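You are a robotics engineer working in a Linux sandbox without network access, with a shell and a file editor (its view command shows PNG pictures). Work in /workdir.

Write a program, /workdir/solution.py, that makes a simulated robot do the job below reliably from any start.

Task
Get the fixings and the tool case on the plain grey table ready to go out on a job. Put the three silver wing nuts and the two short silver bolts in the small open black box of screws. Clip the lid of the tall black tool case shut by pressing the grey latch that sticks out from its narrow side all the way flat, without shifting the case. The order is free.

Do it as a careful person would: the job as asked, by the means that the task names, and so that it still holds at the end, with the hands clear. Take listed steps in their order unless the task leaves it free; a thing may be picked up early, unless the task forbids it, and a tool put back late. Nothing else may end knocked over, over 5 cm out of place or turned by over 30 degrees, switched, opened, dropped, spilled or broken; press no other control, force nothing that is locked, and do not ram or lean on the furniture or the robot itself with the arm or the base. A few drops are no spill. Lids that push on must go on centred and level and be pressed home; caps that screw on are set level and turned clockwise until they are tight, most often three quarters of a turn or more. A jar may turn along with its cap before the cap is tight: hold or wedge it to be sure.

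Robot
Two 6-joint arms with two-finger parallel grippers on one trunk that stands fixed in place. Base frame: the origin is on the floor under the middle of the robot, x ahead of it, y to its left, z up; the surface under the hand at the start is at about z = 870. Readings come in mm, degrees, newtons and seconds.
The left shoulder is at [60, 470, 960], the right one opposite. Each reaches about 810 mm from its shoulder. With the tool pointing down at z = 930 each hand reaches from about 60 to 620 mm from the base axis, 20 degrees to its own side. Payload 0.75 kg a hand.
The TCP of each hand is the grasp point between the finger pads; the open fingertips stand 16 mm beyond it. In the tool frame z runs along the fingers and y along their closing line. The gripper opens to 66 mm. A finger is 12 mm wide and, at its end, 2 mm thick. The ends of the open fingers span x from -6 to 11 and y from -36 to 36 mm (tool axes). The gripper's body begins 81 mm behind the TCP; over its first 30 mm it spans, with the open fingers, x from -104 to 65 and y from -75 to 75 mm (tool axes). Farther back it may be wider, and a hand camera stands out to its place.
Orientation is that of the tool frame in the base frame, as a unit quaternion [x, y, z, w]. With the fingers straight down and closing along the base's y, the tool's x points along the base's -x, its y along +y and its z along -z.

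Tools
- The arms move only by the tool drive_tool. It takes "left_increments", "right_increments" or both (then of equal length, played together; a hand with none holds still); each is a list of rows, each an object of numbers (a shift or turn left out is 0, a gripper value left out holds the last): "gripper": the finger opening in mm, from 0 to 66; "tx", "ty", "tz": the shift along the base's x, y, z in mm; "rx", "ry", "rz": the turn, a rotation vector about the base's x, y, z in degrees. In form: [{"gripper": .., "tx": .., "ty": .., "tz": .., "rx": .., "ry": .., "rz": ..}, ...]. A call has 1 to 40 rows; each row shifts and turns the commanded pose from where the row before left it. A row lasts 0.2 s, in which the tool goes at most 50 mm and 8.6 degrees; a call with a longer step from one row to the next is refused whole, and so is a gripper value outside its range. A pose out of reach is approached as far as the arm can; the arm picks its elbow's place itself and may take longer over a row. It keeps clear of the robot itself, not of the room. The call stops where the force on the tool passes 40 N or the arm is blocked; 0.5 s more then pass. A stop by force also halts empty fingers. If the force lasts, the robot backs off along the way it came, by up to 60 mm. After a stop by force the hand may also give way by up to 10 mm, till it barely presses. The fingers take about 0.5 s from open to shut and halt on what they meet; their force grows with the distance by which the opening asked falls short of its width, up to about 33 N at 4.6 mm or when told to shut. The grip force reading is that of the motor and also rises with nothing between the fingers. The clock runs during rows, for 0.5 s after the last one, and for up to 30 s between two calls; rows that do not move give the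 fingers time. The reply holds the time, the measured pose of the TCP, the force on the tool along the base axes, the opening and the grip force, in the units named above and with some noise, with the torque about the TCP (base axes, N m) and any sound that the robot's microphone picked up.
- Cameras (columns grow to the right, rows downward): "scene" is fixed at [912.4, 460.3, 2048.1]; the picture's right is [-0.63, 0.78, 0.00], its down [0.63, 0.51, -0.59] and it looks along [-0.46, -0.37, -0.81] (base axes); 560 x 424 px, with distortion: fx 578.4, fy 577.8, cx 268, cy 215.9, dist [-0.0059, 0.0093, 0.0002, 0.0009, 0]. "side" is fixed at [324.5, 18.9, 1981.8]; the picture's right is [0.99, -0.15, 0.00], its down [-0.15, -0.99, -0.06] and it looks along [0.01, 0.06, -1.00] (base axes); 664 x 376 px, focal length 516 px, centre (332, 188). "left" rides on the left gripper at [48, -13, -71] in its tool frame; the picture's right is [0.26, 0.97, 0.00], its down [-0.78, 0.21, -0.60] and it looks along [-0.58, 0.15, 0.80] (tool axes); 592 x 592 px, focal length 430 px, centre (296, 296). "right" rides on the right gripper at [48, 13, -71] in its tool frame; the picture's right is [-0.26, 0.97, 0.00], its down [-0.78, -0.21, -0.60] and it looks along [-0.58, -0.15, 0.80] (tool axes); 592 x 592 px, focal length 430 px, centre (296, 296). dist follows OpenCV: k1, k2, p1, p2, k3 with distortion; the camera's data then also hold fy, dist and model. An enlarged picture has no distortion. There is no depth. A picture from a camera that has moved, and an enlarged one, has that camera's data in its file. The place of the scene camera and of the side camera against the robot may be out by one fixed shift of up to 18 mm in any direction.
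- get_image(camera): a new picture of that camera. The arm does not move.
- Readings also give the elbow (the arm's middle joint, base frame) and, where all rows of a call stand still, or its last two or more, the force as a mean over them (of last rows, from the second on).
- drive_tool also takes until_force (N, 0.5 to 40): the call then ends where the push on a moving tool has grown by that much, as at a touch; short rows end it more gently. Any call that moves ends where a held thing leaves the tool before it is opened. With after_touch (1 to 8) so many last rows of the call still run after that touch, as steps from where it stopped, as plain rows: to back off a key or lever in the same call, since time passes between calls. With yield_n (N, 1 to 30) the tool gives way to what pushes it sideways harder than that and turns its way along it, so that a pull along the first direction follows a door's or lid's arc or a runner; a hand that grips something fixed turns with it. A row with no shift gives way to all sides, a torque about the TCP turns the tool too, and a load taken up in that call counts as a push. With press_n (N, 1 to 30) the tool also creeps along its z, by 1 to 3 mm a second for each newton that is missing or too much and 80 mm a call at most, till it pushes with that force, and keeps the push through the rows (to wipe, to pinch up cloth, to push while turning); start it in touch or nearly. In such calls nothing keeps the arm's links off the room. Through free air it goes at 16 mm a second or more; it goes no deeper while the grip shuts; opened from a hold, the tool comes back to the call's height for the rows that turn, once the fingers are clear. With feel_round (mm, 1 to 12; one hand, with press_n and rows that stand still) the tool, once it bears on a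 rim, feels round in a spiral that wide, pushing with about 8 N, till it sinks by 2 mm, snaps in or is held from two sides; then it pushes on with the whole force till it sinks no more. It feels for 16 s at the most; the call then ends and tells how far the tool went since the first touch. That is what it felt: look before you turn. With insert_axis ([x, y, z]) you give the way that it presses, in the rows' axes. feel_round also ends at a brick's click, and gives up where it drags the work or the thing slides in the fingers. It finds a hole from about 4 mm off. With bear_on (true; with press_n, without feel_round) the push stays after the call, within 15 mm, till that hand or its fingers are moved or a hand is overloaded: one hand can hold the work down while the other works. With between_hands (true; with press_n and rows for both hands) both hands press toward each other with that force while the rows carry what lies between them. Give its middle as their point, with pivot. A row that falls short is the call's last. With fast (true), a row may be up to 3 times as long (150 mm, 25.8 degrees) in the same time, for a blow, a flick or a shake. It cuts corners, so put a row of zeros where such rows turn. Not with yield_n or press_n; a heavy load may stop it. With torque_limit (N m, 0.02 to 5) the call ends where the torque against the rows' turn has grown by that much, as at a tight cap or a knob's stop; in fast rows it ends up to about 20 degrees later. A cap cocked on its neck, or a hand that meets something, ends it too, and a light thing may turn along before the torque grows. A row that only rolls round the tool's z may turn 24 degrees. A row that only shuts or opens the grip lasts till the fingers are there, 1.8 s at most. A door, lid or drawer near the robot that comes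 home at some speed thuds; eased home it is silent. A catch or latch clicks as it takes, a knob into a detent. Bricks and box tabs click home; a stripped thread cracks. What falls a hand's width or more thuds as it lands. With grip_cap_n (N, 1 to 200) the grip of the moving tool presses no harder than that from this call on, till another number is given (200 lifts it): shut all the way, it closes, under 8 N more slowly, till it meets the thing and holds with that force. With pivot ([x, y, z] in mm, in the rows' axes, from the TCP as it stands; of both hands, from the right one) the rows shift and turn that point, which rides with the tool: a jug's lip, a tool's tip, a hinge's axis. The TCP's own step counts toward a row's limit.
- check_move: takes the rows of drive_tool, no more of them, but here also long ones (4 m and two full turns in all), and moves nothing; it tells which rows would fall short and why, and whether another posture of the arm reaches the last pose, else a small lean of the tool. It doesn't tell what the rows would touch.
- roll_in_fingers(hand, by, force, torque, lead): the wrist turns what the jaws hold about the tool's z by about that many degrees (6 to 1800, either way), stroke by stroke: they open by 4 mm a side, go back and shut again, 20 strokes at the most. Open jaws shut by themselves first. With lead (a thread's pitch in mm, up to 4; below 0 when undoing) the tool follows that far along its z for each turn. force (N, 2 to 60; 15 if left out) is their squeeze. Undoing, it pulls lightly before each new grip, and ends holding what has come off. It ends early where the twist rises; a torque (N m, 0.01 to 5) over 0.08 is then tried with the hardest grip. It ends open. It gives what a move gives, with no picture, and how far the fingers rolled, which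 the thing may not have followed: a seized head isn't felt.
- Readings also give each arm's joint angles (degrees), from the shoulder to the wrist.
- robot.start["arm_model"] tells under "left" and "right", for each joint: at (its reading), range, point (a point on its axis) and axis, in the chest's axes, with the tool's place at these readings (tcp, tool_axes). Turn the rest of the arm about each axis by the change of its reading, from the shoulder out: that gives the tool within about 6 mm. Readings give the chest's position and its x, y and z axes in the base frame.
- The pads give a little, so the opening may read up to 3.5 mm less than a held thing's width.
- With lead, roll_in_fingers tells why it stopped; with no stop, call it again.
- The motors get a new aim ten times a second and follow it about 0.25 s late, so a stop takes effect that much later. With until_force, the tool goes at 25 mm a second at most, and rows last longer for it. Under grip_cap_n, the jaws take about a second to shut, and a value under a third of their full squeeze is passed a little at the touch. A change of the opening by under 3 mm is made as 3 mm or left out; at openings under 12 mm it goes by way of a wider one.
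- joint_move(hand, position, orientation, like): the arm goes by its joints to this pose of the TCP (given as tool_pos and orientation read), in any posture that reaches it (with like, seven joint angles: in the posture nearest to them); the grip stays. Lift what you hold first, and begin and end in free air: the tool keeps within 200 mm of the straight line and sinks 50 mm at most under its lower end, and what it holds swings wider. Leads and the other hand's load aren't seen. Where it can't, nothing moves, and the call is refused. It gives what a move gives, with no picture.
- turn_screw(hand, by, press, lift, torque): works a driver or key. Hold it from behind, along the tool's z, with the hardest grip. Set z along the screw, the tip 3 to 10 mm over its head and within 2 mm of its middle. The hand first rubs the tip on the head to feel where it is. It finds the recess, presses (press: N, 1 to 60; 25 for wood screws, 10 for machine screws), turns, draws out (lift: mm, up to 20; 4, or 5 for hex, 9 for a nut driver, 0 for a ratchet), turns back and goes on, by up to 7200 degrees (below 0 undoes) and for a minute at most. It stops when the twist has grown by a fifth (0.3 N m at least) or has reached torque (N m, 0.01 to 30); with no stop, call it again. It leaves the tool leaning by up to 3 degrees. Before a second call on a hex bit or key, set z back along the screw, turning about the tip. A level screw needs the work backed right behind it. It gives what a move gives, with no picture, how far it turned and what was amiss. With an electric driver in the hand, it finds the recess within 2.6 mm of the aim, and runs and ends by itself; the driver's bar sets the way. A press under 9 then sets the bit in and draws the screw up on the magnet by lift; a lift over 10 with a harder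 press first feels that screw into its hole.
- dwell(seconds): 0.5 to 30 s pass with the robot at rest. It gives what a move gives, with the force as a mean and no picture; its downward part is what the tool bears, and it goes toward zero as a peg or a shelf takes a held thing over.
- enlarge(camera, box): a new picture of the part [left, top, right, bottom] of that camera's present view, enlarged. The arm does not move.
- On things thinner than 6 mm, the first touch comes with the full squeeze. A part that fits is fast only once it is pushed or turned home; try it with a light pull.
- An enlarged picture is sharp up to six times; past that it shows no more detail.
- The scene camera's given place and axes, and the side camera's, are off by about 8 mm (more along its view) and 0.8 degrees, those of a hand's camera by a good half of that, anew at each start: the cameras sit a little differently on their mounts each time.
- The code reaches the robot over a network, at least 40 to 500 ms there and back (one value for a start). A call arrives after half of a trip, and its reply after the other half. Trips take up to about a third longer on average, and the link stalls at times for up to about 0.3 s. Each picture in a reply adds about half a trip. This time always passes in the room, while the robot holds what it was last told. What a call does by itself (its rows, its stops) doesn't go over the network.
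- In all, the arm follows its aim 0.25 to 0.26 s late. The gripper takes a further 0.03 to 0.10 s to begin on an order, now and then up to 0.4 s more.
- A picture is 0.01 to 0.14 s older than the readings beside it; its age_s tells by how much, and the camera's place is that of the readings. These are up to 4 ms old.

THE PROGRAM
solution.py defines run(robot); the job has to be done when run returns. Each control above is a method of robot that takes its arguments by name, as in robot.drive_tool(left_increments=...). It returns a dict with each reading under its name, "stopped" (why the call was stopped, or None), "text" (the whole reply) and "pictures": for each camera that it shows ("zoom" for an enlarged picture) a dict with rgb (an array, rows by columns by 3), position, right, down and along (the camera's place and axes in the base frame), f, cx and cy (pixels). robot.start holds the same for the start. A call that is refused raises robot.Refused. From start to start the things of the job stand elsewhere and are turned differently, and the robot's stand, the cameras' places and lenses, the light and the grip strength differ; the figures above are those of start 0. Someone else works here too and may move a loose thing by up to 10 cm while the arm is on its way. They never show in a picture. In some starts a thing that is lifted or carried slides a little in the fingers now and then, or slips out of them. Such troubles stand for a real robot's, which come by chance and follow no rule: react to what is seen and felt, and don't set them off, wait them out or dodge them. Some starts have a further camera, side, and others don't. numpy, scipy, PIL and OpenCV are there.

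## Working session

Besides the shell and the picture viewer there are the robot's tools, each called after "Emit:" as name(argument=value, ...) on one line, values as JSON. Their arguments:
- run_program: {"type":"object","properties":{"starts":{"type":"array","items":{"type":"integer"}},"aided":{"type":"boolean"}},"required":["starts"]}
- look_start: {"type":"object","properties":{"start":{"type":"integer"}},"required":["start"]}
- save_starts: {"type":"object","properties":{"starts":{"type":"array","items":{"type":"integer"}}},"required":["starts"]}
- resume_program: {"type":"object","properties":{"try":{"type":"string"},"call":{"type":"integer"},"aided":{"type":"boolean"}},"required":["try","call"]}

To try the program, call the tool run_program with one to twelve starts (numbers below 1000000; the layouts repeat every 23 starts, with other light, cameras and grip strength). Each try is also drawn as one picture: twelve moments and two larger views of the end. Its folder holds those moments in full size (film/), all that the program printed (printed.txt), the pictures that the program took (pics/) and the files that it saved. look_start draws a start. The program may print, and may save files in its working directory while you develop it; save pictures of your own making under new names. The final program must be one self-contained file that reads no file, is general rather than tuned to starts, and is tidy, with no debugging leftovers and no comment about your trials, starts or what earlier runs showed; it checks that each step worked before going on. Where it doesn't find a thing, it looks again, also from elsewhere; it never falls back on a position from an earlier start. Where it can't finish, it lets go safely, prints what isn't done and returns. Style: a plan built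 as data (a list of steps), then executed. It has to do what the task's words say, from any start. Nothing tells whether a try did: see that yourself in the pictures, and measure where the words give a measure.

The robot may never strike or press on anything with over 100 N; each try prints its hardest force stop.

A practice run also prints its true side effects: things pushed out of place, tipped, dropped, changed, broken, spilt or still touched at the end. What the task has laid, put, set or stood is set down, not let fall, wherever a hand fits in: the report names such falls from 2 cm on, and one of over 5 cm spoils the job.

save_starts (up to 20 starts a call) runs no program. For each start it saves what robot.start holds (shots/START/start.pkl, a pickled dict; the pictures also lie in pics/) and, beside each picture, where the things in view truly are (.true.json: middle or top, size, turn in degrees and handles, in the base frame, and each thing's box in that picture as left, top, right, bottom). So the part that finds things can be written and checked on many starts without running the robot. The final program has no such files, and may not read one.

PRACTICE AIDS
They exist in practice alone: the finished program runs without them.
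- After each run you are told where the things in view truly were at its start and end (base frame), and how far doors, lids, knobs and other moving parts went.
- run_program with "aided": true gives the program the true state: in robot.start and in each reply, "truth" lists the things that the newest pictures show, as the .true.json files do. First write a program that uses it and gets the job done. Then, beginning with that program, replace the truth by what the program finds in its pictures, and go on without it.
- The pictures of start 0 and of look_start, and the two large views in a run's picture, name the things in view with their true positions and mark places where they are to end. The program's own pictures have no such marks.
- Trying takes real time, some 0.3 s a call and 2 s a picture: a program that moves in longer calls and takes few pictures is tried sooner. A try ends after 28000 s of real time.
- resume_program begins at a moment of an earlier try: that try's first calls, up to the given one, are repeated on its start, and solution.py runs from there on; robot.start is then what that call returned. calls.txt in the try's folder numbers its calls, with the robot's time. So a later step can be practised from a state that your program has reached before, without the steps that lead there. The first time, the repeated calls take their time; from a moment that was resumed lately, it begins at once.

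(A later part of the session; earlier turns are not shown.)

```bash
cd /workdir/dev; cat src/50_case.py src/70_plan.py; cat devtail.py exp_full.py brief.sh
```

```text
# ---------------------------------------------------------------- finding the case

def blackness(view, blur):
    """1 where the picture is as black as the case's sides, -1 where it is lighter, 0 on the fingers."""
    dark, light = np.percentile(view.grey[view.free > 0], [2, 85])
    margin = (dark + 0.2 * (light - dark) - cv2.GaussianBlur(view.grey, (0, 0), 0.8)) / (0.08 * (light - dark))
    return cv2.GaussianBlur(np.clip(margin, -1, 1).astype(np.float32) * view.free, (0, 0), blur)


def cover(view, image, points, areas):
    """The sum of the image over the pixels that tiles facing the camera would cover."""
    sight = view.position - points
    facing = np.maximum((sight * areas).sum(-1), 0)
    depth = np.maximum(-sight @ view.axes[2], 20.0)
    return (view.sample(image, points) * facing * view.focal[0] ** 2 / depth ** 3).sum(-1)


def case_fit(case, views, images, spacing):
    """How black the pictures are where the case's sides would show, the grey latch left out."""
    body = case.block(CASE_SIZE)
    sides, (plate, areas) = body.sides(spacing), case.plate().sides(spacing / 2.5)
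    outward, score = level(case.yaw), 0.0
    for view, image in zip(views, images):
        sight = plate - view.position
        onward = (CASE_SIZE[0] / 2 - (plate - case.foot) @ outward) / np.minimum(sight @ outward, -1.0)
        hides = np.clip(1 - body.distance(plate + onward[:, None] * sight) / 2, 0, 1)
        score += cover(view, image, *sides) - cover(view, image, plate, areas * hides[:, None])
    return score


def refine_case(case, views, stages=((6.0, 10.0, 12.0), (2.0, 5.0, 3.0))):
    """The best fit near this one, and its score.  A stage holds the blur, the tiles' size and the first step."""
    def moved(step):
        yaw = case.yaw + step[2] / 150
        foot = case.at([LATCH_PIVOT[0] + step[0], step[1], 0]) - LATCH_PIVOT[0] * level(yaw)
        return Case(foot, yaw, np.clip(case.opening + step[3] / 50, -5 * DEG, LATCH_WIDEST))

    for blur, spacing, reach in stages:
        images = [blackness(view, blur) for view in views]
        case = max((Case(case.foot, case.yaw, angle) for angle in np.arange(2, 80, 12) * DEG),
                   key=lambda tried: case_fit(tried, views, images, spacing))
        best = optimize.minimize(lambda step: -case_fit(moved(step), views, images, spacing),
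                                 np.zeros(4), method="Nelder-Mead",
                                 options=dict(initial_simplex=reach * np.eye(5, 4, -1), xatol=reach / 20, fatol=10))
        case = moved(best.x)
    return case, -best.fun


def spot_case(views, table):
    """Search the pictures for the case, anywhere within the arms' reach."""
    images = [blackness(view, 3.0) for view in views]
    feet = grid(np.arange(250, 800, 25), np.arange(-600, 601, 25), [table])
    seeds = []
    for yaw in np.arange(0, 180, 10) * DEG:
        points, areas = Case(np.zeros(3), yaw).block(CASE_SIZE).sides(35.0)
        scores = sum(cover(view, image, feet[:, None] + points, areas) for view, image in zip(views, images))
        foot = feet[scores.argmax()]
        seeds.append((scores.max(), Case(foot, wrap(yaw + np.pi * (level(yaw) @ foot > 0)))))
    seeds = [max(seeds[first:first + 6], key=lambda seed: seed[0])[1] for first in (0, 6, 12)]
    case, score = max((refine_case(seed, views, [(3.0, 10.0, 12.0)]) for seed in seeds), key=lambda fit: fit[1])
    if score < 0.01 * images[0].size:
        raise Trouble("the tool case was not seen")
    return case


def measure_latch(case, views):
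    """The case, shifted and with its latch turned so that the latch's outline fits the pictures; or None."""
    along = np.linspace(-0.8, 0.8, 12)
    outward = np.vstack([grid(0 * along, [0], [-1, 1]), grid([-1, 1], [0], 0 * along)])
    front = np.vstack([grid(along, [-1], [-1, 1]), grid([-1, 1], [-1], along)]) * LATCH_PLATE[1] / 2

    def moved(step):
        return Case(case.at(step[:3]), case.yaw, step[3] / 50)

    def misfit(step, images, gap):
        plate, total = moved(step).plate(), 0.0
        axes = turn(2, plate.yaw)
        for view, image in zip(views, images):
            side_shows = (((view.position - plate.centre) @ axes - front) * outward).sum(1, keepdims=True) > 0
            edge = np.where(side_shows, front * [1, -1, 1], front)
            points = plate.centre + np.array([edge - gap * outward, edge + gap * outward]) @ axes.T
            total += view.sample(image, points).mean(1) @ [1, -1]
        return total

    seeds = [np.array([0, 0, 0, 50 * angle]) for angle in np.arange(0, 80, 15) * DEG]
    for blur, gap in ((6.0, 4.0), (1.5, 1.0)):
        images = [blackness(view, blur) for view in views]
        fits = [optimize.minimize(misfit, seed, (images, gap), "Nelder-Mead",
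                                  options=dict(initial_simplex=seed + gap * np.eye(5, 4, -1))) for seed in seeds]
        best = min(fits, key=lambda fit: fit.fun)
        seeds = [best.x]
    if DEBUG: print(best.x, best.fun)
    return moved(best.x * [1, 1, 0, 1]) if best.fun < -0.6 * len(views) and length(best.x[:3]) < 25 else None


# ---------------------------------------------------------------- planning

# Kinds of grasp: their cost, the fingers' turn from the part's long way (degrees), their opening, the
# height at which they cross the part, their gap to the table, and the widest skew and lean (degrees).
NUT_GRASPS = [(0, 0, 35.0, 4.5, -0.5, 40, 9), (6, 90, 50.0, 13.0, 5.0, 20, 9)]
BAR_GRASPS = [(0, 0, 30.0, 3.5, -1.5, 20, 6), (10, 90, 50.0, 3.5, -1.5, 16, 3)]


def first_clear(hand, joints, costs, blocks, margin):
    """The number of the cheapest posture that is comfortable and clear of the blocks, or None."""
    usable = np.flatnonzero(hand.comfortable(joints) & np.isfinite(costs))
    usable = usable[np.argsort(costs[usable])]
    for first in range(0, len(usable), 50):
        batch = usable[first:first + 50]
        clear = batch[hand.clearance(joints[batch], blocks, WIDE_OPEN) > margin]
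        if len(clear):
            return clear[0]
    return None


def viewpoint(hand, blocks, target, heading, tilt, distance, margin, over_fingers):
    """A posture near the wished one that has the target in the picture's middle, or over the fingers."""
    changes = grid(np.arange(-120, 121, 15) * DEG, np.arange(-30, 41, 10) * DEG, [0.8, 1.0, 1.2, 1.5, 1.9])
    axes = attitude(heading + changes[:, 0], tilt + changes[:, 1])
    place, camera_axes = hand.camera_in_tool(hand.mount_error)
    sights = distance * changes[:, 2:] * (axes @ ([0, -0.42 * over_fingers, 1] @ camera_axes))
    joints = hand.inverse(target - sights - axes @ place, axes)
    costs = length(np.c_[changes[:, 0], 2 * changes[:, 1], 2 * np.log(changes[:, 2])])
    rays = target - np.linspace(0, 1, 30)[:, None, None] * sights
    for block in blocks:
        if block.distance(target) > 1:
            costs[block.distance(rays).min(0) < 0] = np.inf
    best = first_clear(hand, joints, costs, blocks, margin)
    if best is None:
        raise Trouble("there is no place to look from")
    return joints[best]


def route(hand, goal, blocks, margin, opening, held):
    """Joint vectors that lead to the goal and keep clear of the blocks."""
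    start, shares = hand.joints, np.linspace(0, 1, 15)[:, None, None]
    ends = hand.clearance(np.array([start, goal]), blocks, opening, held)
    needed = np.minimum(margin, np.r_[ends[0] + 40 * shares.ravel(), ends[1] + 40 * shares.ravel()[::-1]] - 2)

    def shortfall(vias):
        joints = np.concatenate([start + shares * (vias - start), vias + shares * (goal - vias)])
        return np.maximum(needed[:, None] - hand.clearance(joints, blocks, opening, held), 0).max(0)

    if shortfall((start + goal)[None] / 2)[0] == 0:
        return [goal]
    places, axes = hand.forward(np.linspace(start, goal, 5))
    lifts = grid([-140, -70, 0], [-70, 0, 70, 140], [0, 60, 130]) * [1, np.sign(hand.shoulder[1]), 1]
    vias = hand.inverse(places + lifts[:, None], np.broadcast_to(axes, (len(lifts), 5, 3, 3))).reshape(-1, 6)
    vias = vias[hand.comfortable(vias)]
    vias = vias[np.argsort(length(vias - start) + length(vias - goal))]
    for first in range(0, len(vias), 10):
        clear = np.flatnonzero(shortfall(vias[first:first + 10]) == 0)
        if len(clear):
            return [vias[first + clear[0]], goal]
    raise Trouble("there is no clear way for the arm")


@dataclass
class Approach:
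    """A straight way in along the tool's axis, which ends with the fingertips at a point."""
    tip: np.ndarray
    axes: np.ndarray
    opening: float
    cost: float = np.inf

    def above(self, height):
        """The point on the way in that lies this much higher than its end."""
        return self.tip + height * self.axes[..., 2] / self.axes[..., 2, 2:]


def plan_sweep(hand, case, end, press):
    """Points that take the shut fingertips in beside the latch and round its arc, and the tool's axes."""
    start = LATCH_WIDEST + 8 * DEG if case.opening > 50 * DEG else case.opening + 14 * DEG
    tips = np.array([case.on_latch(angle, LATCH_PRESS_RADIUS, LATCH_TOUCH - press)
                     for angle in np.linspace(start, end, 2 + int(abs(start - end) / (6 * DEG)))])
    tips = np.vstack([tips[0] + 50 * level(case.yaw), tips])
    choices = grid(np.arange(-20, 51, 5) * DEG, np.arange(45, 91, 5) * DEG)
    axes = attitude(case.yaw + np.pi + choices[:, 0], choices[:, 1])
    sweeps = hand.tip_joints(tips, axes[:, None])
    costs = length(choices - [22 * DEG, 70 * DEG]) + np.maximum(hand.reach(sweeps).max(1) - 540, 0) / 100
    costs[~hand.comfortable(sweeps).all(1) | (hand.clearance(sweeps[:, -1], case.blocks()[:2], 0.0) < 4)] = np.inf
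    if not np.isfinite(costs.min()):
        raise Trouble("the latch is out of reach")
    return tips, axes[costs.argmin()]


def cheapest(hand, ways, costs, blocks, held=NOTHING):
    """Of many approaches, the one that best combines a low cost with room to the blocks."""
    joints = np.array([hand.tip_joints(ways.above(height), ways.axes) for height in (0.0, 32.0, CARRY_HEIGHT)])
    costs = costs + np.maximum(hand.reach(joints).max(0) - 540, 0) / 25 + length(joints[-1] - hand.joints) / 10
    usable = np.flatnonzero(hand.comfortable(joints).all(0) & np.isfinite(costs))
    usable = usable[np.argsort(costs[usable])]
    best = Approach(ways.tip[0], ways.axes[0], ways.opening)
    for first in range(0, len(usable), 200):
        batch = usable[first:first + 200]
        if costs[batch[0]] + 4 > best.cost:
            break
        clear = hand.clearance(joints[:, batch], blocks, ways.opening, held).min(0)
        totals = np.where(clear > 1, costs[batch] + 30 / np.clip(clear - 0.5, 0.5, 25), np.inf)
        if totals.min() < best.cost:
            number = batch[totals.argmin()]
            best = Approach(ways.tip[number], ways.axes[number], ways.opening, totals.min())
    return best


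def plan_grasp(hand, part, blocks):
    """An approach that ends with the open fingers at the part's sides, or else at its ends."""
    grasps = []
    for cost, facing, opening, height, gap, widest_skew, widest_lean in NUT_GRASPS if part.upright_nut else BAR_GRASPS:
        flip, skew, tilt, lean = grid([facing, facing + 180], np.linspace(-widest_skew, widest_skew, 9),
                                      np.arange(-45, 49, 3), np.linspace(-widest_lean, widest_lean, 7)).T
        axes = attitude(part.yaw + (flip + skew) * DEG, tilt * DEG, lean * DEG)
        lowest = ((finger_points(opening) - FINGERTIP) @ axes[:, 2].T).min(0)
        tips = Approach(part.at([0, 0, height]), axes, opening).above(gap - lowest[:, None] - height)
        costs = cost + 3 * (skew / widest_skew) ** 2 + (tilt / 25) ** 2 + 3 * np.abs(lean / widest_lean)
        costs[((hand.body - FINGERTIP) @ axes[:, 2].T).min(0) - lowest < 8] = np.inf
        grasps.append(cheapest(hand, Approach(tips, axes, opening), costs, blocks))
    grasp = min(grasps, key=lambda way: way.cost)
    if np.isinf(grasp.cost):
        raise Trouble("the hand finds no way to the part")
    return grasp


def held_points(grasp, part):
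    """The corners of the gripped part in the tool's frame."""
    return (part.at(grid([-21, 21], [-5, 5], [0, 15])) - grasp.tip) @ grasp.axes + FINGERTIP


def plan_release(hand, box, held, opening, stowed, blocks):
    """An approach that ends with the held part low in the box, beside or on the ones stowed before."""
    slot, heap = 18 * (stowed % 3 - 1), 14 if stowed else 6
    heading, skew, tilt, lean, along, gap = grid(np.arange(0, 360, 90), [-12, 0, 12], np.arange(-25, 26, 5),
                                                 np.arange(-21, 22, 7), [-18, 0, 18], [0, 7, 15]).T
    axes = attitude(box.yaw + (heading + skew) * DEG, tilt * DEG, lean * DEG)
    mouths = box.at(np.c_[along, np.zeros_like(along), np.full_like(along, BOX_HEIGHT - 6)])
    lowest = ((np.vstack([held, finger_points(opening)]) - FINGERTIP) @ axes[:, 2].T).min(0)
    tips = Approach(mouths, axes, opening).above((BOX_FLOOR + heap + gap - lowest - BOX_HEIGHT + 6)[:, None])
    costs = (skew / 10) ** 2 + (tilt / 20) ** 2 + (lean / 15) ** 2 + np.abs(along - slot) / 8 + (gap / 3) ** 2
    walls = [Block(box.at(np.r_[side * (BOX_RIM / 2 + 20), BOX_HEIGHT / 2]),
                   np.r_[np.where(side, 40, BOX_RIM + 80), BOX_HEIGHT + 8], box.yaw)
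             for side in np.array([[1, 0], [-1, 0], [0, 1], [0, -1]])]
    release = cheapest(hand, Approach(tips, axes, opening), costs, walls + blocks, held)
    if np.isinf(release.cost):
        raise Trouble("the hand finds no way into the box")
    return release
import pickle, traceback
LOG=[]; OUT=open('dbg.txt','w')
np.set_printoptions(precision=1,suppress=True,linewidth=200)
def say(*a): print(*a,file=OUT,flush=True)
class Proxy:
    def __init__(s,robot): s.r=robot; s.start=robot.start; s.Refused=robot.Refused; LOG.append(('start',{},robot.start)); s.n=0
    def __getattr__(s,name):
        def f(**k):
            r=getattr(s.r,name)(**k); s.n+=1
            q=dict(r); q['pictures']={c:dict(p,rgb=cv2.imencode('.png',p['rgb'])[1]) for c,p in r.get('pictures',{}).items()}
            LOG.append((name,k,q))
            if 't' in r:
                h='right' if 'right_increments' in k and 'left_increments' not in k else 'left'
                extra=[l for l in r['text'].split('\n') if not l.startswith(('t:','left_','right_','chest','left joints','right joints','truth'))]
                say(' ',s.n,h[0],'t%.0f'%r['t'],len(k.get(h+'_increments',[])),{a:b for a,b in k.items() if 'increments' not in a} or '',r[h+'_tool_pos'],'F',r[h+'_wrist_force'],'w',r[h+'_gripper_width'],r[h+'_gripper_force'],r['stopped'] or '',extra or '')
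            else: say(' ',s.n,name,k)
            return r
        return f
def note(key,value): LOG.append(('note',key,value))
def save(): pickle.dump(LOG,open('log.pkl','wb'))
def ang(a): return 'h%4.0f t%3.0f l%3.0f'%(bearing(a[:,1])/DEG-90,wrap(np.arctan2(-a[2,0],-(a[2,2]**2+a[2,1]**2)**.5)*-1+np.pi)/DEG,np.arctan2(a[2,1],-a[2,2])/DEG)
def short(x):
    if isinstance(x,Approach): return 'way %s %s'%(x.tip,ang(x.axes))
    if isinstance(x,Part): return '%s%s y%.0f s%.2f'%('N' if x.upright_nut else 'B',x.foot[:2],x.yaw/DEG,x.score)
    if isinstance(x,Case): return 'case %s y%.1f o%.1f'%(x.foot,x.yaw/DEG,x.opening/DEG)
    if isinstance(x,Thing): return 'thing %s y%.1f'%(x.foot[:2],x.yaw/DEG)
    if isinstance(x,list): return '['+', '.join(short(y) for y in x)+']'
    return str(x)
def traced(f,name):
    def g(*a,**k):
        try: r=f(*a,**k)
        except Trouble as e: say('!!',name,e); raise
        say('>>',name,short(r)); return r
    return g
for _n in ('spot_case','measure_latch','find_box','refine_box','find_parts','plan_grasp','plan_release','table_rise'): globals()[_n]=traced(globals()[_n],_n)
def moved(f,name):
    def g(s,tip,axes,*a,**k):
        r=f(s,tip,axes,*a,**k); say('   ',name,tip,'err',s.tip-tip,'' if r is None else 'short %.1f'%r); return r
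    return g
Hand.go=moved(Hand.go,'go'); Hand.ease=moved(Hand.ease,'ease')
_look=Hand.look
def look(s):
    v=_look(s); note('cal',(s.offsets.copy(),s.mount_error.copy())); return v
Hand.look=look
def stepped(step):
    f=step.action
    def g(job,attempt):
        say('== STEP',step.what,attempt)
        try: return f(job,attempt)
        except (Trouble,job.robot.Refused) as e: say('== TROUBLE',e); print('T:',step.what[:14],attempt,str(e)[:60]); raise
    step.action=g
for _s in PLAN: stepped(_s)
_run=run
def run(robot):
    try: _run(Proxy(robot))
    except Exception: say(traceback.format_exc()); print('EXC',traceback.format_exc()[-300:])
    finally: save()
#!/bin/bash
# brief.sh RUN [from-pattern] : compact view of dbg.txt
grep -v -e "w 6[56]\.[0-9]" /workdir/runs/$1/dbg.txt | sed -n "/${2:-STEP put}/,/${3:-STEP draw}/p" | sed -e "s/ \[.stops so far.*//" -e 's/stopped in row \([0-9]*\).*/STOP\1/' -e "s/{'until_force': 24.0}/UF/" -e "s/ get_image {'camera': 'left'}/ IMG/" | awk '/IMG/{img=img" "$1;next} {if(img!=""){print "img"img; img=""} print}' | cut -c1-${W:-190}
```

```bash
cd /workdir/dev; cat src/60_things.py src/20_view.py; cat logs.py; cat common.py
```

```text
# ---------------------------------------------------------------- finding the box and the parts

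def soften(image, spread):
    return cv2.GaussianBlur(image.astype(np.float32), (0, 0), spread)


def narrow_light(image, chart):
    """What stands out light in spots and lines of a few millimetres' width."""
    width = 2 * int(3.5 / chart.pitch) + 1
    return cv2.morphologyEx(image, cv2.MORPH_TOPHAT, np.ones((width, width), np.uint8))


def unhidden(view, blocks):
    """The view's free pixels, less those that show one of the blocks."""
    free = view.free.copy()
    for block in blocks:
        points = block.sides(25.0)[0]
        corners = block.centre + grid(*[[-0.5, 0.5]] * 3) * block.size @ turn(2, block.yaw).T
        points = np.vstack([points, corners])
        points = points[(points - view.position) @ view.axes[2] > 30]
        if len(points) > 2:
            cv2.fillConvexPoly(free, cv2.convexHull(np.round(view.project(points)).astype(np.int32)), 0.0)
    return free


def rim_points(box, spacing=4.0):
    """Points along the four sides of the box's rim, a side to a row."""
    along = np.linspace(-0.42, 0.42, int(BOX_RIM[0] / spacing))
    sides = [grid(along, [-0.5]), grid(along, [0.5]), grid([-0.5], along), grid([0.5], along)]
    return box.at(np.concatenate([np.array(sides) * BOX_RIM, np.full((4, len(along), 1), BOX_HEIGHT)], -1))


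def rim_light(views, chart):
    """How much each place at the rim's height looks like a thin, pale, yellowish line; and where it is seen."""
    lights = sightings = 0
    for view in views:
        rgb = chart.draw(view, view.rgb, BOX_HEIGHT).astype(np.float32)
        line = narrow_light(np.log(soften(1.5 * rgb[..., 1] - 0.5 * rgb[..., 2], 0.5).clip(0) + 15), chart)
        seen = chart.draw(view, view.free, BOX_HEIGHT) > 0.99
        lights += soften(np.minimum(line, 0.5) * 2 * seen, 1 / chart.pitch)
        sightings += soften(seen, 1 / chart.pitch)
    return lights / np.maximum(sightings, 1) - 0.12 * np.minimum(sightings, 1), np.minimum(sightings, 1)


def refine_box(box, views):
    """The box fitted to the part of its rim that the views show; None if it does not stand about there."""
    chart = Chart(box.foot, 75, 0.7)
    light, seen = rim_light(views, chart)

    def moved(step):
        return Thing(box.at([step[0], step[1], 0]), box.yaw + step[2] / 50)

    def misfit(step):
        return 4e-4 * step @ step - values_at(light, chart, rim_points(moved(step))).mean()

    step = min(grid(np.arange(-6, 7, 1.5), np.arange(-6, 7, 1.5), [-2, 0, 2]), key=misfit)
    step = optimize.minimize(misfit, step, method="Nelder-Mead",
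                             options=dict(initial_simplex=step + np.eye(4, 3, -1), xatol=0.1)).x
    shine, shown = (values_at(image, chart, rim_points(moved(step))).mean(1) for image in (light, seen))
    if DEBUG: print('box', step, (shine / np.maximum(shown, 0.25) * 100), shown * 100)
    sides_fit = (shine > 0.1 * np.maximum(shown, 0.25)).sum()
    return moved(step) if sides_fit >= np.clip((shown > 0.25).sum(), 2, 3) and length(step) < 8 else None


def find_box(views, chart):
    """The box, found by its pale rim anywhere on the chart, or None."""
    light, size = rim_light(views, chart)[0], 2 * int(BOX_RIM[0] * 0.6 / chart.pitch) + 1
    fits = []
    for yaw in np.arange(0, 180, 3) * DEG:
        sides = []
        for side in rim_points(Thing(np.zeros(3), yaw), 2.0):
            kernel = np.zeros((size, size), np.float32)
            columns, rows = np.round(side[:, :2] / chart.pitch + size // 2).astype(int).T
            np.add.at(kernel, (rows, columns), 1 / len(side))
            sides.append(cv2.filter2D(light, -1, kernel, borderType=cv2.BORDER_CONSTANT))
        scores = np.sort(sides, 0)[:3].mean(0)
        fits.append((scores.max(), Thing(chart.at(np.unravel_index(scores.argmax(), scores.shape)[::-1]), yaw)))
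    return refine_box(max(fits, key=lambda fit: fit[0])[1], views)


def contrast(view, free, chart, rise):
    """How much lighter than its surroundings each place at this height is; and where it is seen."""
    grey = chart.draw(view, view.grey, rise)
    seen = cv2.erode(chart.draw(view, free, rise), np.ones((3, 3), np.uint8)) > 0.99
    if seen.any():
        grey[~seen] = np.median(grey[seen])
    ground = cv2.medianBlur(grey.astype(np.uint8), 2 * int(14 / chart.pitch) + 1).astype(np.float32)
    return np.log((grey + 15) / (ground + 15)) * seen, seen.astype(np.float32)


def table_rise(views, chart):
    """How far above the chart the views' patterns agree best: that is where the table's top lies."""
    patterns = []
    for view in views:
        light = np.log(view.grey + 15)
        detail = soften(light, 1.0) - soften(light, 4.0)
        patterns.append(detail / np.sqrt(soften(detail ** 2, 6.0) + 1e-4) * view.free)

    def discord(rise):
        drawn = np.array([chart.draw(view, pattern, rise) for view, pattern in zip(views, patterns)])
        return (drawn ** 2).sum() - (drawn.sum(0) ** 2).sum()

    coarse = min(np.arange(-39.0, 40.0, 3.0), key=discord)
    return optimize.minimize_scalar(discord, bounds=(coarse - 3, coarse + 3), options=dict(xatol=0.2)).x


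def values_at(image, chart, points):
    pixels = np.moveaxis(chart.pixels(points), -1, 0)[::-1]
    return ndimage.map_coordinates(image, pixels, order=1)


def peaks(scores, chart, least):
    """The scores that are the highest within a part's reach and pass the least, with their places."""
    rows, columns = np.nonzero((scores > least) & (scores == ndimage.maximum_filter(scores, int(24 / chart.pitch))))
    return list(zip(scores[rows, columns], chart.at(np.c_[columns, rows])))


def steepness(view, chart):
    sight = view.position - chart.at(grid(*[np.arange(chart.size)] * 2)[:, ::-1])
    return (sight[:, 2] / length(sight)).reshape(chart.size, chart.size).astype(np.float32)


def find_nuts(views, frees, chart):
    """Wing nuts that stand upright: a light ring round a dark hole, with a light wing to either side."""
    steps = np.arange(-int(8.5 / chart.pitch), int(8.5 / chart.pitch) + 1) * chart.pitch
    radius = np.hypot(steps, steps[:, None])
    disc = np.float32(radius < 8.5)
    ring = soften(np.select([radius < NUT_HOLE, radius < NUT_HUB], [-1.0, 1.0], -0.2), 0.6 / chart.pitch)
    ring = (ring - ring[disc > 0].mean()) * disc
    ring /= np.linalg.norm(ring)
    glints, votes, weights = [], 0, 0
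    for view, free in zip(views, frees):
        light, seen = contrast(view, free, chart, NUT_HUB_HEIGHT)
        light = soften(light, 0.5 / chart.pitch)
        spread = cv2.filter2D(light ** 2, -1, disc) - cv2.filter2D(light, -1, disc) ** 2 / disc.sum()
        weight = cv2.erode(seen, np.uint8(radius < NUT_HUB)) * steepness(view, chart) ** 4
        votes += weight * cv2.filter2D(light, -1, ring) / np.sqrt(spread + 0.06 ** 2 * disc.sum())
        weights += weight
        glints.append(soften(narrow_light(light, chart), 0.8 / chart.pitch))
    nuts, yaws = [], np.arange(0, 360, 2) * DEG
    for score, foot in peaks(votes / np.maximum(weights, 0.15), chart, 0.42):
        tips, shine = foot + NUT_WING * level(yaws) + NUT_WING_HEIGHT * UP, 0
        for view, glint in zip(views, glints):
            above = view.position[2] - foot[2]
            drawn = view.position + (tips - view.position) * (above - NUT_HUB_HEIGHT) / (above - NUT_WING_HEIGHT)
            on_ring = length((drawn - foot)[:, :2]) < NUT_HUB + 2
            shine += np.where(on_ring, 0.08, np.minimum(values_at(glint, chart, drawn), 0.3))
        shine = np.sqrt(shine + 0.02).reshape(2, -1).sum(0)
        nuts.append(Part(foot, yaws[ndimage.gaussian_filter1d(shine, 2, mode="wrap").argmax()], score, True))
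    return nuts


def find_bars(views, frees, chart):
    """Bolts, and nuts that lie on their side: short streaks of light and shade on plain ground."""
    layers, glints = [], []
    for view, free in zip(views, frees):
        light, seen = contrast(view, free, chart, BOLT_HEIGHT)
        light, unseen = soften(light, 0.4 / chart.pitch), (seen < 1) | (steepness(view, chart) < 0.3)
        layers.append(np.ma.array(soften(np.minimum(np.abs(light), 0.2) / 0.2, 1.3 / chart.pitch), mask=unseen))
        glints.append(np.ma.array(np.clip(light - 0.06, 0, 0.2) / 0.2, mask=unseen))
    fused, glint = np.ma.median(np.ma.stack(layers), 0), np.ma.stack(glints).mean(0).filled(0)
    busy, beside = fused.filled(0), fused.filled(0.3)
    beyond = ndimage.maximum_filter(fused.filled(0.5), int(7 / chart.pitch))
    rows, columns = np.nonzero(busy > 0.25)
    places = chart.at(np.c_[columns, rows])
    probes = [(busy, grid(np.linspace(-12, 12, 5), [0], [0])), (beyond, grid([-27, 27], [0], [0])),
              (beside, grid([-12, 0, 12], [-13, 13], [0]))]
    scores, turns = np.zeros((2,) + busy.shape)
    for yaw in np.arange(0, 180, 6) * DEG:
        shaft, ends, sides = (values_at(image, chart, places + (offsets @ turn(2, yaw).T)[:, None])
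                              for image, offsets in probes)
        score = (shaft.min(0) + shaft.mean(0)) / 2 - ends.mean(0) - sides.mean(0)
        better = score > scores[rows, columns]
        scores[rows[better], columns[better]], turns[rows[better], columns[better]] = score[better], yaw
    bars, spots = [], grid(np.arange(-22, 23), np.arange(-8, 9), [0]).reshape(45, 17, 3)
    for score, foot in peaks(scores, chart, FAINT_SCORE):
        bar = Part(foot, values_at(turns, chart, foot[None])[0], score)
        for _ in range(3):
            weights = np.clip(values_at(busy, chart, bar.at(spots)) - 0.2, 1e-6, 0.15)
            middles, filled = weights @ spots[0, :, 1] / weights.sum(1), np.minimum(weights.sum(1), 0.6)
            slope, side = np.polyfit(spots[:, 0, 0], middles, 1, w=filled)
            bar = Part(bar.at([filled @ spots[:, 0, 0] / filled.sum(), side, 0]), bar.yaw + slope, score)
        bar.score *= min(values_at(glint, chart, bar.at(spots[5:-5, 4:-4])).mean() / 0.08, 1)
        if bar.score > FAINT_SCORE:
            bars.append(bar)
    return bars


def find_parts(views, chart, blocks):
    """The wing nuts and bolts that the views show on the chart, the surest first."""
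    frees = [unhidden(view, blocks) for view in views]
    parts = []
    for found in (find_nuts(views, frees, chart), find_bars(views, frees, chart)):
        for part in sorted(found, key=lambda part: -part.score):
            if all(length(part.foot - other.foot) > (20 if other.upright_nut else 12) for other in parts):
                parts.append(part)
    return parts


# ---------------------------------------------------------------- pictures

class View:
    """A picture and the place of its camera."""

    def __init__(self, picture):
        self.rgb = picture["rgb"]
        self.grey = cv2.cvtColor(self.rgb, cv2.COLOR_RGB2GRAY).astype(np.float32)
        self.position = np.array(picture["position"], float)
        self.axes = np.array([picture["right"], picture["down"], picture["along"]], float)
        self.focal = np.array([picture["f"], picture.get("fy", picture["f"])])
        self.centre = np.array([picture["cx"], picture["cy"]])
        self.free = np.ones(self.grey.shape, np.float32)

    def project(self, points):
        seen = (points - self.position) @ self.axes.T
        pixels = seen[..., :2] / np.maximum(seen[..., 2:], 1e-3) * self.focal + self.centre
        return np.clip(pixels, -1e4, 1e4)

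    def sample(self, image, points):
        """The image's values where these points show; 0 outside the picture."""
        pixels = self.project(points).astype(np.float32)
        rows = pixels if pixels.ndim == 3 else pixels.reshape(1, -1, 2)
        values = cv2.remap(image, rows, None, cv2.INTER_LINEAR, borderValue=0)
        return values.reshape(pixels.shape[:-1] + image.shape[2:])

    def rays(self, points):
        """The rays to these points, in the camera's axes, at a depth of 1."""
        return np.c_[(self.project(points) - self.centre) / self.focal, np.ones(len(points))]


class Chart:
    """A level square, on which pictures are laid out as if seen from straight above."""

    def __init__(self, centre, half, pitch):
        self.pitch, self.size = pitch, 2 * int(half / pitch) + 1
        self.corner = centre - np.array([1, 1, 0]) * (self.size // 2) * pitch

    def at(self, pixels):
        pixels = np.asarray(pixels, float)
        return self.corner + np.concatenate([pixels * self.pitch, np.zeros_like(pixels[..., :1])], -1)

    def pixels(self, points):
        return (points - self.corner)[..., :2] / self.pitch

    def draw(self, view, image, rise=0.0):
        """The view's image on the chart, when that is raised by so much."""
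        to_camera = view.axes @ np.column_stack([[self.pitch, 0, 0], [0, self.pitch, 0],
                                                 self.corner + rise * UP - view.position])
        lens = np.array([[view.focal[0], 0, view.centre[0]], [0, view.focal[1], view.centre[1]], [0, 0, 1]])
        drawn = cv2.warpPerspective(image, lens @ to_camera, (self.size, self.size),
                                    flags=cv2.INTER_LINEAR | cv2.WARP_INVERSE_MAP)
        steps = np.arange(self.size)
        drawn[steps * to_camera[2, 0] + steps[:, None] * to_camera[2, 1] + to_camera[2, 2] < 10] = 0
        return drawn


class HandView(View):
    """A hand camera's picture, with what is needed to correct the camera's place."""

    def __init__(self, picture, joints, opening):
        super().__init__(picture)
        self.joints, self.opening = joints, opening
        self.given = self.position, self.axes
from draw import *
import sol
class Stub:
    def __init__(s,start): s.start=start
def read(run):
    L=pickle.load(open(f'/workdir/runs/{run}/log.pkl','rb'))
    for name,k,r in L[1:]:
        if name!='note':
            for p in r.get('pictures',{}).values():
                if p['rgb'].ndim<3: p['rgb']=cv2.imdecode(p['rgb'],1)
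    return L
def hand_views(run,side='left'):
    L=read(run); h=Hand(Stub(L[0][2]),side); V=[]
    for i,(name,k,r) in enumerate(L[1:]):
        if name=='note': continue
        if 't' in r: h.take(r)
        if side in r.get('pictures',{}): V.append(h.correct(HandView(r['pictures'][side],h.read_joints,h.opening)))
    return h,V
def number(run): return int(run.split('start')[1])
def calibrated(run):
    from fake import true_case
    h,V=hand_views(run); f=f'/workdir/runs/{run}/cal.pkl'
    if os.path.exists(f): h.offsets,h.mount_error=pickle.load(open(f,'rb')); [h.correct(v) for v in V]
    else:
        W=[v for v in V if v.opening>60][:9]
        calibrate(h,W,Chart(true_case(number(run)).at([330,-120,0]),420,0.8)); pickle.dump((h.offsets,h.mount_error),open(f,'wb')); [h.correct(v) for v in V]
    return h,V
def runs(prefix): return [r for r in sorted(os.listdir('/workdir/runs')) if r.startswith(tuple(prefix.split(',')))]
np.set_printoptions(precision=1,suppress=True,linewidth=200)
def all_views(run):
    "call number -> corrected view (with the calibration the program had at the end)"
    L=read(run); h=Hand(Stub(L[0][2]),'left'); V={}; n=0
    cal=[r for name,k,r in L[1:] if name=='note' and k=='cal'][-1]; h.offsets,h.mount_error=cal
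    for name,k,r in L[1:]:
        if name=='note': continue
        n+=1
        if 't' in r: h.take(r)
        if 'left' in r.get('pictures',{}): V[n]=h.correct(HandView(r['pictures']['left'],h.read_joints,h.opening))
    return h,V
import re
def nums(s): return [float(x) for x in re.findall(r'-?\d+\.?\d*',s)]
def job_of(run):
    "Job with the case and first box that the run measured"
    T=open(f'/workdir/runs/{run}/dbg.txt').read().split('\n'); j=Job(None)
    c=nums([l for l in T if l.startswith('>> measure_latch case')][0]); j.case=Case(np.array(c[:3]),c[3]*DEG,0.); j.table=c[2]
    b=nums([l for l in T if l.startswith('>> find_box thing')][0]); j.box=Thing(np.array(b[:2]+[j.table]),b[2]*DEG)
    return j
import pickle, json, glob, os, numpy as np, cv2
def load(n):
    return pickle.load(open(f'/workdir/shots/{n}/start.pkl','rb'))
def truth(n):
    seen={}
    for f in sorted(glob.glob(f'/workdir/shots/{n}/pics/*.true.json')):
        for t in json.load(open(f))['things']:
            seen[(t['name'],tuple(t['centre']))]=t
    return list(seen.values())
def starts():
    return sorted(int(d) for d in os.listdir('/workdir/shots'))
def sheet(ims, cols, path, size=None):
    if size is None: size=(max(i.shape[1] for i in ims),max(i.shape[0] for i in ims))
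    rows=(len(ims)+cols-1)//cols
    S=np.zeros((rows*size[1],cols*size[0],3),np.uint8)
    for k,i in enumerate(ims):
        s=min(size[0]/i.shape[1],size[1]/i.shape[0])
        if abs(s-1)>1e-3: i=cv2.resize(i,(int(i.shape[1]*s),int(i.shape[0]*s)),interpolation=cv2.INTER_AREA if s<1 else cv2.INTER_CUBIC)
        S[k//cols*size[1]:k//cols*size[1]+i.shape[0],k%cols*size[0]:k%cols*size[0]+i.shape[1]]=i
    cv2.imwrite(path,S[...,::-1])
def label(im,t):
    im=np.ascontiguousarray(im).copy(); cv2.putText(im,str(t),(4,18),cv2.FONT_HERSHEY_SIMPLEX,0.6,(255,255,0),2); return im
def call_pics(run):
    "call number in dbg.txt -> picture"
    calls=[int(l.split()[0]) for l in open(f'/workdir/runs/{run}/dbg.txt') if 'get_image' in l and l.split()[0].isdigit()]
    files=[f for f in sorted(glob.glob(f'/workdir/runs/{run}/pics/*.png'),key=lambda f:int(os.path.basename(f).split('_')[0])) if not os.path.basename(f).startswith('000')]
    return dict(zip(calls,files))
def show(run,calls,cols=4,size=400):
    P=call_pics(run); sheet([label(cv2.imread(P[n])[...,::-1],n) for n in calls],cols,'/workdir/view/a.png',(size,size))
```

```bash
cd /workdir/dev; W=230 ./brief.sh 013_start11 "STEP swing" "STEP put part 2" | head -120
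```

```text
== STEP swing the latch most of the way 0
  24 l t66 8  [529.9, -13.6, 1064.7] F [2.5, 0.4, 5.2] w 0.0 25.4  
  25 l t68 6  [533.8, -61.3, 1065.9] F [-15.3, 13.6, 1.1] w 0.0 25.8  
    go [ 543.1  -77.2 1076.2] err [1.2 1.2 1. ] 
  26 l t73 20  [490.3, -75.5, 1062.7] F [14.9, -9.0, -3.3] w 0.0 25.4  
  27 l t76 12  [474.9, -92.1, 1070.7] F [-9.5, 15.2, 3.8] w 0.0 25.8  
  28 l t78 8  [466.1, -34.7, 1063.1] F [13.9, -15.2, -2.8] w 0.0 25.7  
    go [ 484.5  -46.  1076.2] err [-7.1 -4.6 -3.6] 
img 30 32
>> measure_latch case [ 476.7 -296.5  876.2] y92.0 o18.4
== STEP press the latch flat 0
  33 l t88 9  [470.2, -24.9, 1064.6] F [15.8, -12.1, -2.2] w 0.0 25.0  
  34 l t90 7  [475.4, -74.4, 1067.3] F [-11.8, 13.8, 0.7] w 0.0 25.1  
    go [ 485.7  -90.3 1076.2] err [0.3 0.8 1.5] 
  35 l t92 8  [469.2, -93.1, 1065.2] F [-12.9, 17.2, 0.6] w 0.0 24.9  
  36 l t93 5  [466.5, -103.6, 1065.2] F [-10.9, 19.0, 0.0] w 0.0 25.6  
  37 l t95 7  [452.4, -50.9, 1066.4] F [12.9, -15.1, -1.7] w 0.0 24.9  
    go [ 470.5  -61.6 1076.2] err [-7.2 -5.  -0.3] 
img 39 41
>> measure_latch case [ 476.4 -300.8  876.2] y92.0 o13.9
== TROUBLE the latch is not flat
== STEP press the latch flat 1
  42 l t103 9  [467.7, -36.7, 1062.4] F [15.8, -12.5, -1.8] w 0.0 25.4  
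  43 l t105 6  [470.6, -82.8, 1067.4] F [-11.3, 13.9, 0.5] w 0.0 24.9  
    go [ 481.9  -99.8 1076.2] err [-0.8  1.8  1.8] 
  44 l t107 6  [465.9, -101.6, 1065.1] F [-12.9, 15.1, 0.3] w 0.0 25.3  
  45 l t108 5  [467.8, -108.3, 1065.6] F [-13.4, 19.0, 0.3] w 0.0 25.0  
  46 l t111 7  [453.1, -55.1, 1065.6] F [11.9, -16.4, -2.4] w 0.0 24.7  
    go [ 470.2  -67.4 1076.2] err [-6.2 -3.3 -1. ] 
img 48 50
>> measure_latch case [ 479.1 -310.4  876.2] y92.0 o17.1
== TROUBLE the latch is not flat
== STEP press the latch flat 2
  51 l t119 9  [472.9, -43.4, 1063.6] F [15.4, -13.7, -3.0] w 0.0 25.5  
  52 l t121 7  [474.8, -92.3, 1066.0] F [-13.4, 13.6, 0.2] w 0.0 25.5  
    go [ 485.7 -108.  1076.2] err [-0.7  0.5  0.6] 
  53 l t123 8  [471.2, -110.3, 1064.5] F [-14.3, 19.1, 0.6] w 0.0 25.2  
  54 l t125 5  [469.8, -119.9, 1065.0] F [-14.0, 20.2, 0.0] w 0.0 25.5  
  55 l t127 7  [454.6, -70.1, 1064.9] F [13.5, -15.4, -2.8] w 0.0 26.0  
    go [ 473.   -78.5 1076.2] err [-7.6 -7.1 -1.4] 
img 57 59
>> measure_latch case [ 479.4 -320.1  876.2] y92.0 o14.7
== TROUBLE the latch is not flat
== STEP put part 1 of 5 in the box 0
>> plan_grasp way [324.8  35.  875.3] h-187 t -6 l  0
  60 l t136 17  [306.3, 47.7, 965.1] F [-6.4, 12.9, -3.6] w 30.0 0.0  
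  61 l t138 4  [310.2, 43.9, 947.8] F [10.2, -20.6, 0.6] w 30.0 0.1  
    go [318.1  35.8 939.3] err [ 0.6 -2.8  3.5] 
img 62
>> find_parts [B[323.   34.4] y-10 s0.50, B[367.8 -11.7] y104 s0.42]
  63 l t141 10  [312.4, 47.1, 907.2] F [1.6, -2.8, 6.7] w 30.0 0.1  
    go [320.5  34.7 903.3] err [ 1.   0.6 -1.4] 
  64 l t143 10 UF [313.9, 46.6, 887.7] F [2.0, -5.6, 17.5] w 29.0 0.0  
    ease [323.4  34.4 875.3] err [-0.3  0.1  6.8] short 6.8
== TROUBLE the fingers did not get down to the table
  65 l t146 9  [307.0, 46.0, 960.4] F [0.6, -0.7, -7.8] w 30.0 0.0  
    go [315.9  36.1 960.3] err [-0.8 -0.6 -5.1] 
== STEP put part 1 of 5 in the box 1
img 67 69 71 73 75 77 79 81
>> refine_box thing [456.7  60.5] y4.5
>> find_box thing [456.7  60.5] y4.5
>> find_parts [N[389.8 203.2] y32 s0.63, N[373.8 -16.8] y96 s0.58, N[443.8 250.2] y22 s0.48, B[323.6  34.3] y173 s0.60, B[353.3 155.2] y185 s0.59, B[609.9 239.3] y79 s0.29, B[570.2  30. ] y110 s0.28, B[565.  105.4] y90 s0.27]
>> plan_grasp way [354.1 155.2 876. ] h-175 t-12 l  0
  82 l t183 16  [323.5, 163.5, 965.0] F [9.2, -13.7, 1.1] w 30.0 0.0  
  83 l t184 3  [327.9, 164.5, 944.6] F [0.0, -2.6, 6.9] w 30.0 0.1  
    go [340.6 154.  940. ] err [-0.5  0.3 -0.3] 
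img 84
>> find_parts [B[356.1 151.7] y12 s0.52, B[379.7 191.1] y111 s0.31]
  85 l t187 9  [338.7, 163.2, 908.8] F [0.5, -2.3, 5.7] w 30.0 0.1  
    go [351.  151.3 904. ] err [ 0.7  0.9 -0.3] 
  86 l t189 10 UF [342.8, 162.1, 887.2] F [-3.1, 0.9, 16.2] w 29.0 0.1  
    ease [356.9 151.8 876. ] err [-0.7 -1.1  5.8] short 5.9
  87 l t190 1  [342.6, 162.4, 887.3] F [-3.9, 5.6, -0.2] w 29.5 0.1  
  88 l t191 2  [342.7, 162.2, 887.4] F [-1.1, 1.2, 0.7] w 4.8 32.7  
  89 l t194 8  [323.8, 163.4, 964.0] F [0.6, 0.4, -9.4] w 4.8 33.7  
    go [336.1 153.5 961. ] err [-0.6 -0.1 -1.7] 
>> plan_release way [442.6  59.3 890.7] h-265 t  0 l -7
  90 l t202 34  [426.8, 68.6, 981.3] F [-17.2, 19.9, -8.3] w 4.8 32.6  
  91 l t204 8  [430.0, 71.3, 956.5] F [15.0, -18.7, 2.8] w 4.8 33.4  
    go [435.3  58.8 950.7] err [1.7 1.9 0.6] 
img 92
>> refine_box thing [457.   57.9] y4.0
  93 l t207 8 UF [427.9, 65.4, 939.7] F [-1.2, 2.8, 3.6] w 4.8 32.9  
    ease [437.2  56.3 936.7] err [-2.3 -1.9 -2.2] short -2.7
  94 l t209 9 UF [432.8, 69.8, 916.8] F [4.6, -5.4, 5.2] w 4.8 32.5  
    ease [440.2  56.5 912.7] err [ 0.4  1.7 -1.1] short -1.3
  95 l t211 7 UF [434.5, 67.4, 897.9] F [2.3, -3.5, 5.8] w 4.8 33.2  
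  96 l t212 2 UF [435.1, 68.7, 895.1] F [4.6, -4.2, 4.2] w 4.8 32.6  
    ease [442.9  56.7 890.7] err [ 0.4  0.  -0.9] short -0.9
  97 l t213 2  [435.6, 68.8, 894.6] F [2.9, -4.2, 6.1] w 13.8 0.0  
  98 l t215 8  [432.0, 66.1, 923.0] F [0.8, 0.4, -8.1] w 13.8 0.2  
    go [439.7  56.5 916.7] err [-0.3 -1.8  1.1] 
  99 l t216 2  [432.2, 65.5, 926.7] F [14.8, -18.0, -0.6] w 0.0 25.9  
  100 l t218 6  [427.1, 70.4, 977.2] F [1.0, 0.4, -8.3] w 0.0 25.8  
    go [432.2  58.5 975.7] err [ 1.3  1.8 -3.8] 
img 101
>> refine_box thing [455.6  58.2] y3.8
== STEP put part 2 of 5 in the box 0
```

```bash
cd /workdir; ls runs/013_start11; sed -n 20,40p runs/013_start11/calls.txt | cut -c1-200; for r in runs/013_*; do echo -n "$r: "; grep -A0 "short" $r/dbg.txt | grep -B0 "ease" | awk '{print $4, $NF}' | tr -d ']' | awk '$1<884{printf "%s ", $2}'; echo; done
```

```text
calls.txt
dbg.txt
film
film.png
log.pkl
pics
printed.txt
solution.py
20 31.5 s drive_tool
21 31.6 s get_image
22 34.2 s drive_tool
23 34.3 s get_image
24 66.5 s drive_tool
25 68.3 s drive_tool
26 72.8 s drive_tool
27 75.8 s drive_tool
28 78.0 s drive_tool
29 82.0 s drive_tool
30 82.1 s get_image
31 84.8 s drive_tool
32 84.8 s get_image
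33 87.5 s drive_tool
34 89.5 s drive_tool
35 91.7 s drive_tool
36 93.2 s drive_tool
37 95.2 s drive_tool
38 98.2 s drive_tool
39 98.3 s get_image
40 100.6 s drive_tool
runs/013_start1: 0.9    -0.6  1.5     0.9   -1.9  0.1     0.5     0.6    
runs/013_start10: -0.6     -0.4     -0.3     1.0     -0.6    
runs/013_start11: 6.8  5.9     7.0  4.1   0.3  4.2     6.7  6.4  4.4     6.2  6.9  7.0  5.9     6.8  6.9  6.8  6.8  7.1  7.0  7.1  6.9  6.9 
runs/013_start13: -0.3     -0.1     0.4     -0.1     -0.4    
runs/013_start14: 2.4     1.4   -0.2  0.5     1.7     0.1     1.3    
runs/013_start17: 1.3     0.9     0.1    0.8  -0.2     1.1     0.5    
runs/013_start2: 0.8   0.0  0.7     0.2     0.6     -0.0     0.3   0.6  0.8   0.7  0.8    
runs/013_start4: 3.0     2.0     0.6     -0.2     1.9    
runs/013_start5: 1.6    0.0  1.2     -0.7     -0.2     1.0  -2.7  0.6  -1.7  0.5  0.2  0.3  1.0  0.7  -1.7  0.1  0.2  0.9    
runs/013_start6: 2.4    -1.0  2.5     1.1   0.7  1.0   -0.5  0.1     1.2     1.3    
runs/013_start8: 1.3     0.2     -0.1     0.9     0.8    
runs/013_start9: 1.5   -0.1  0.7    -1.3  -0.3    -0.2  0.7  0.0     1.2     1.3     0.9     -0.1    
```

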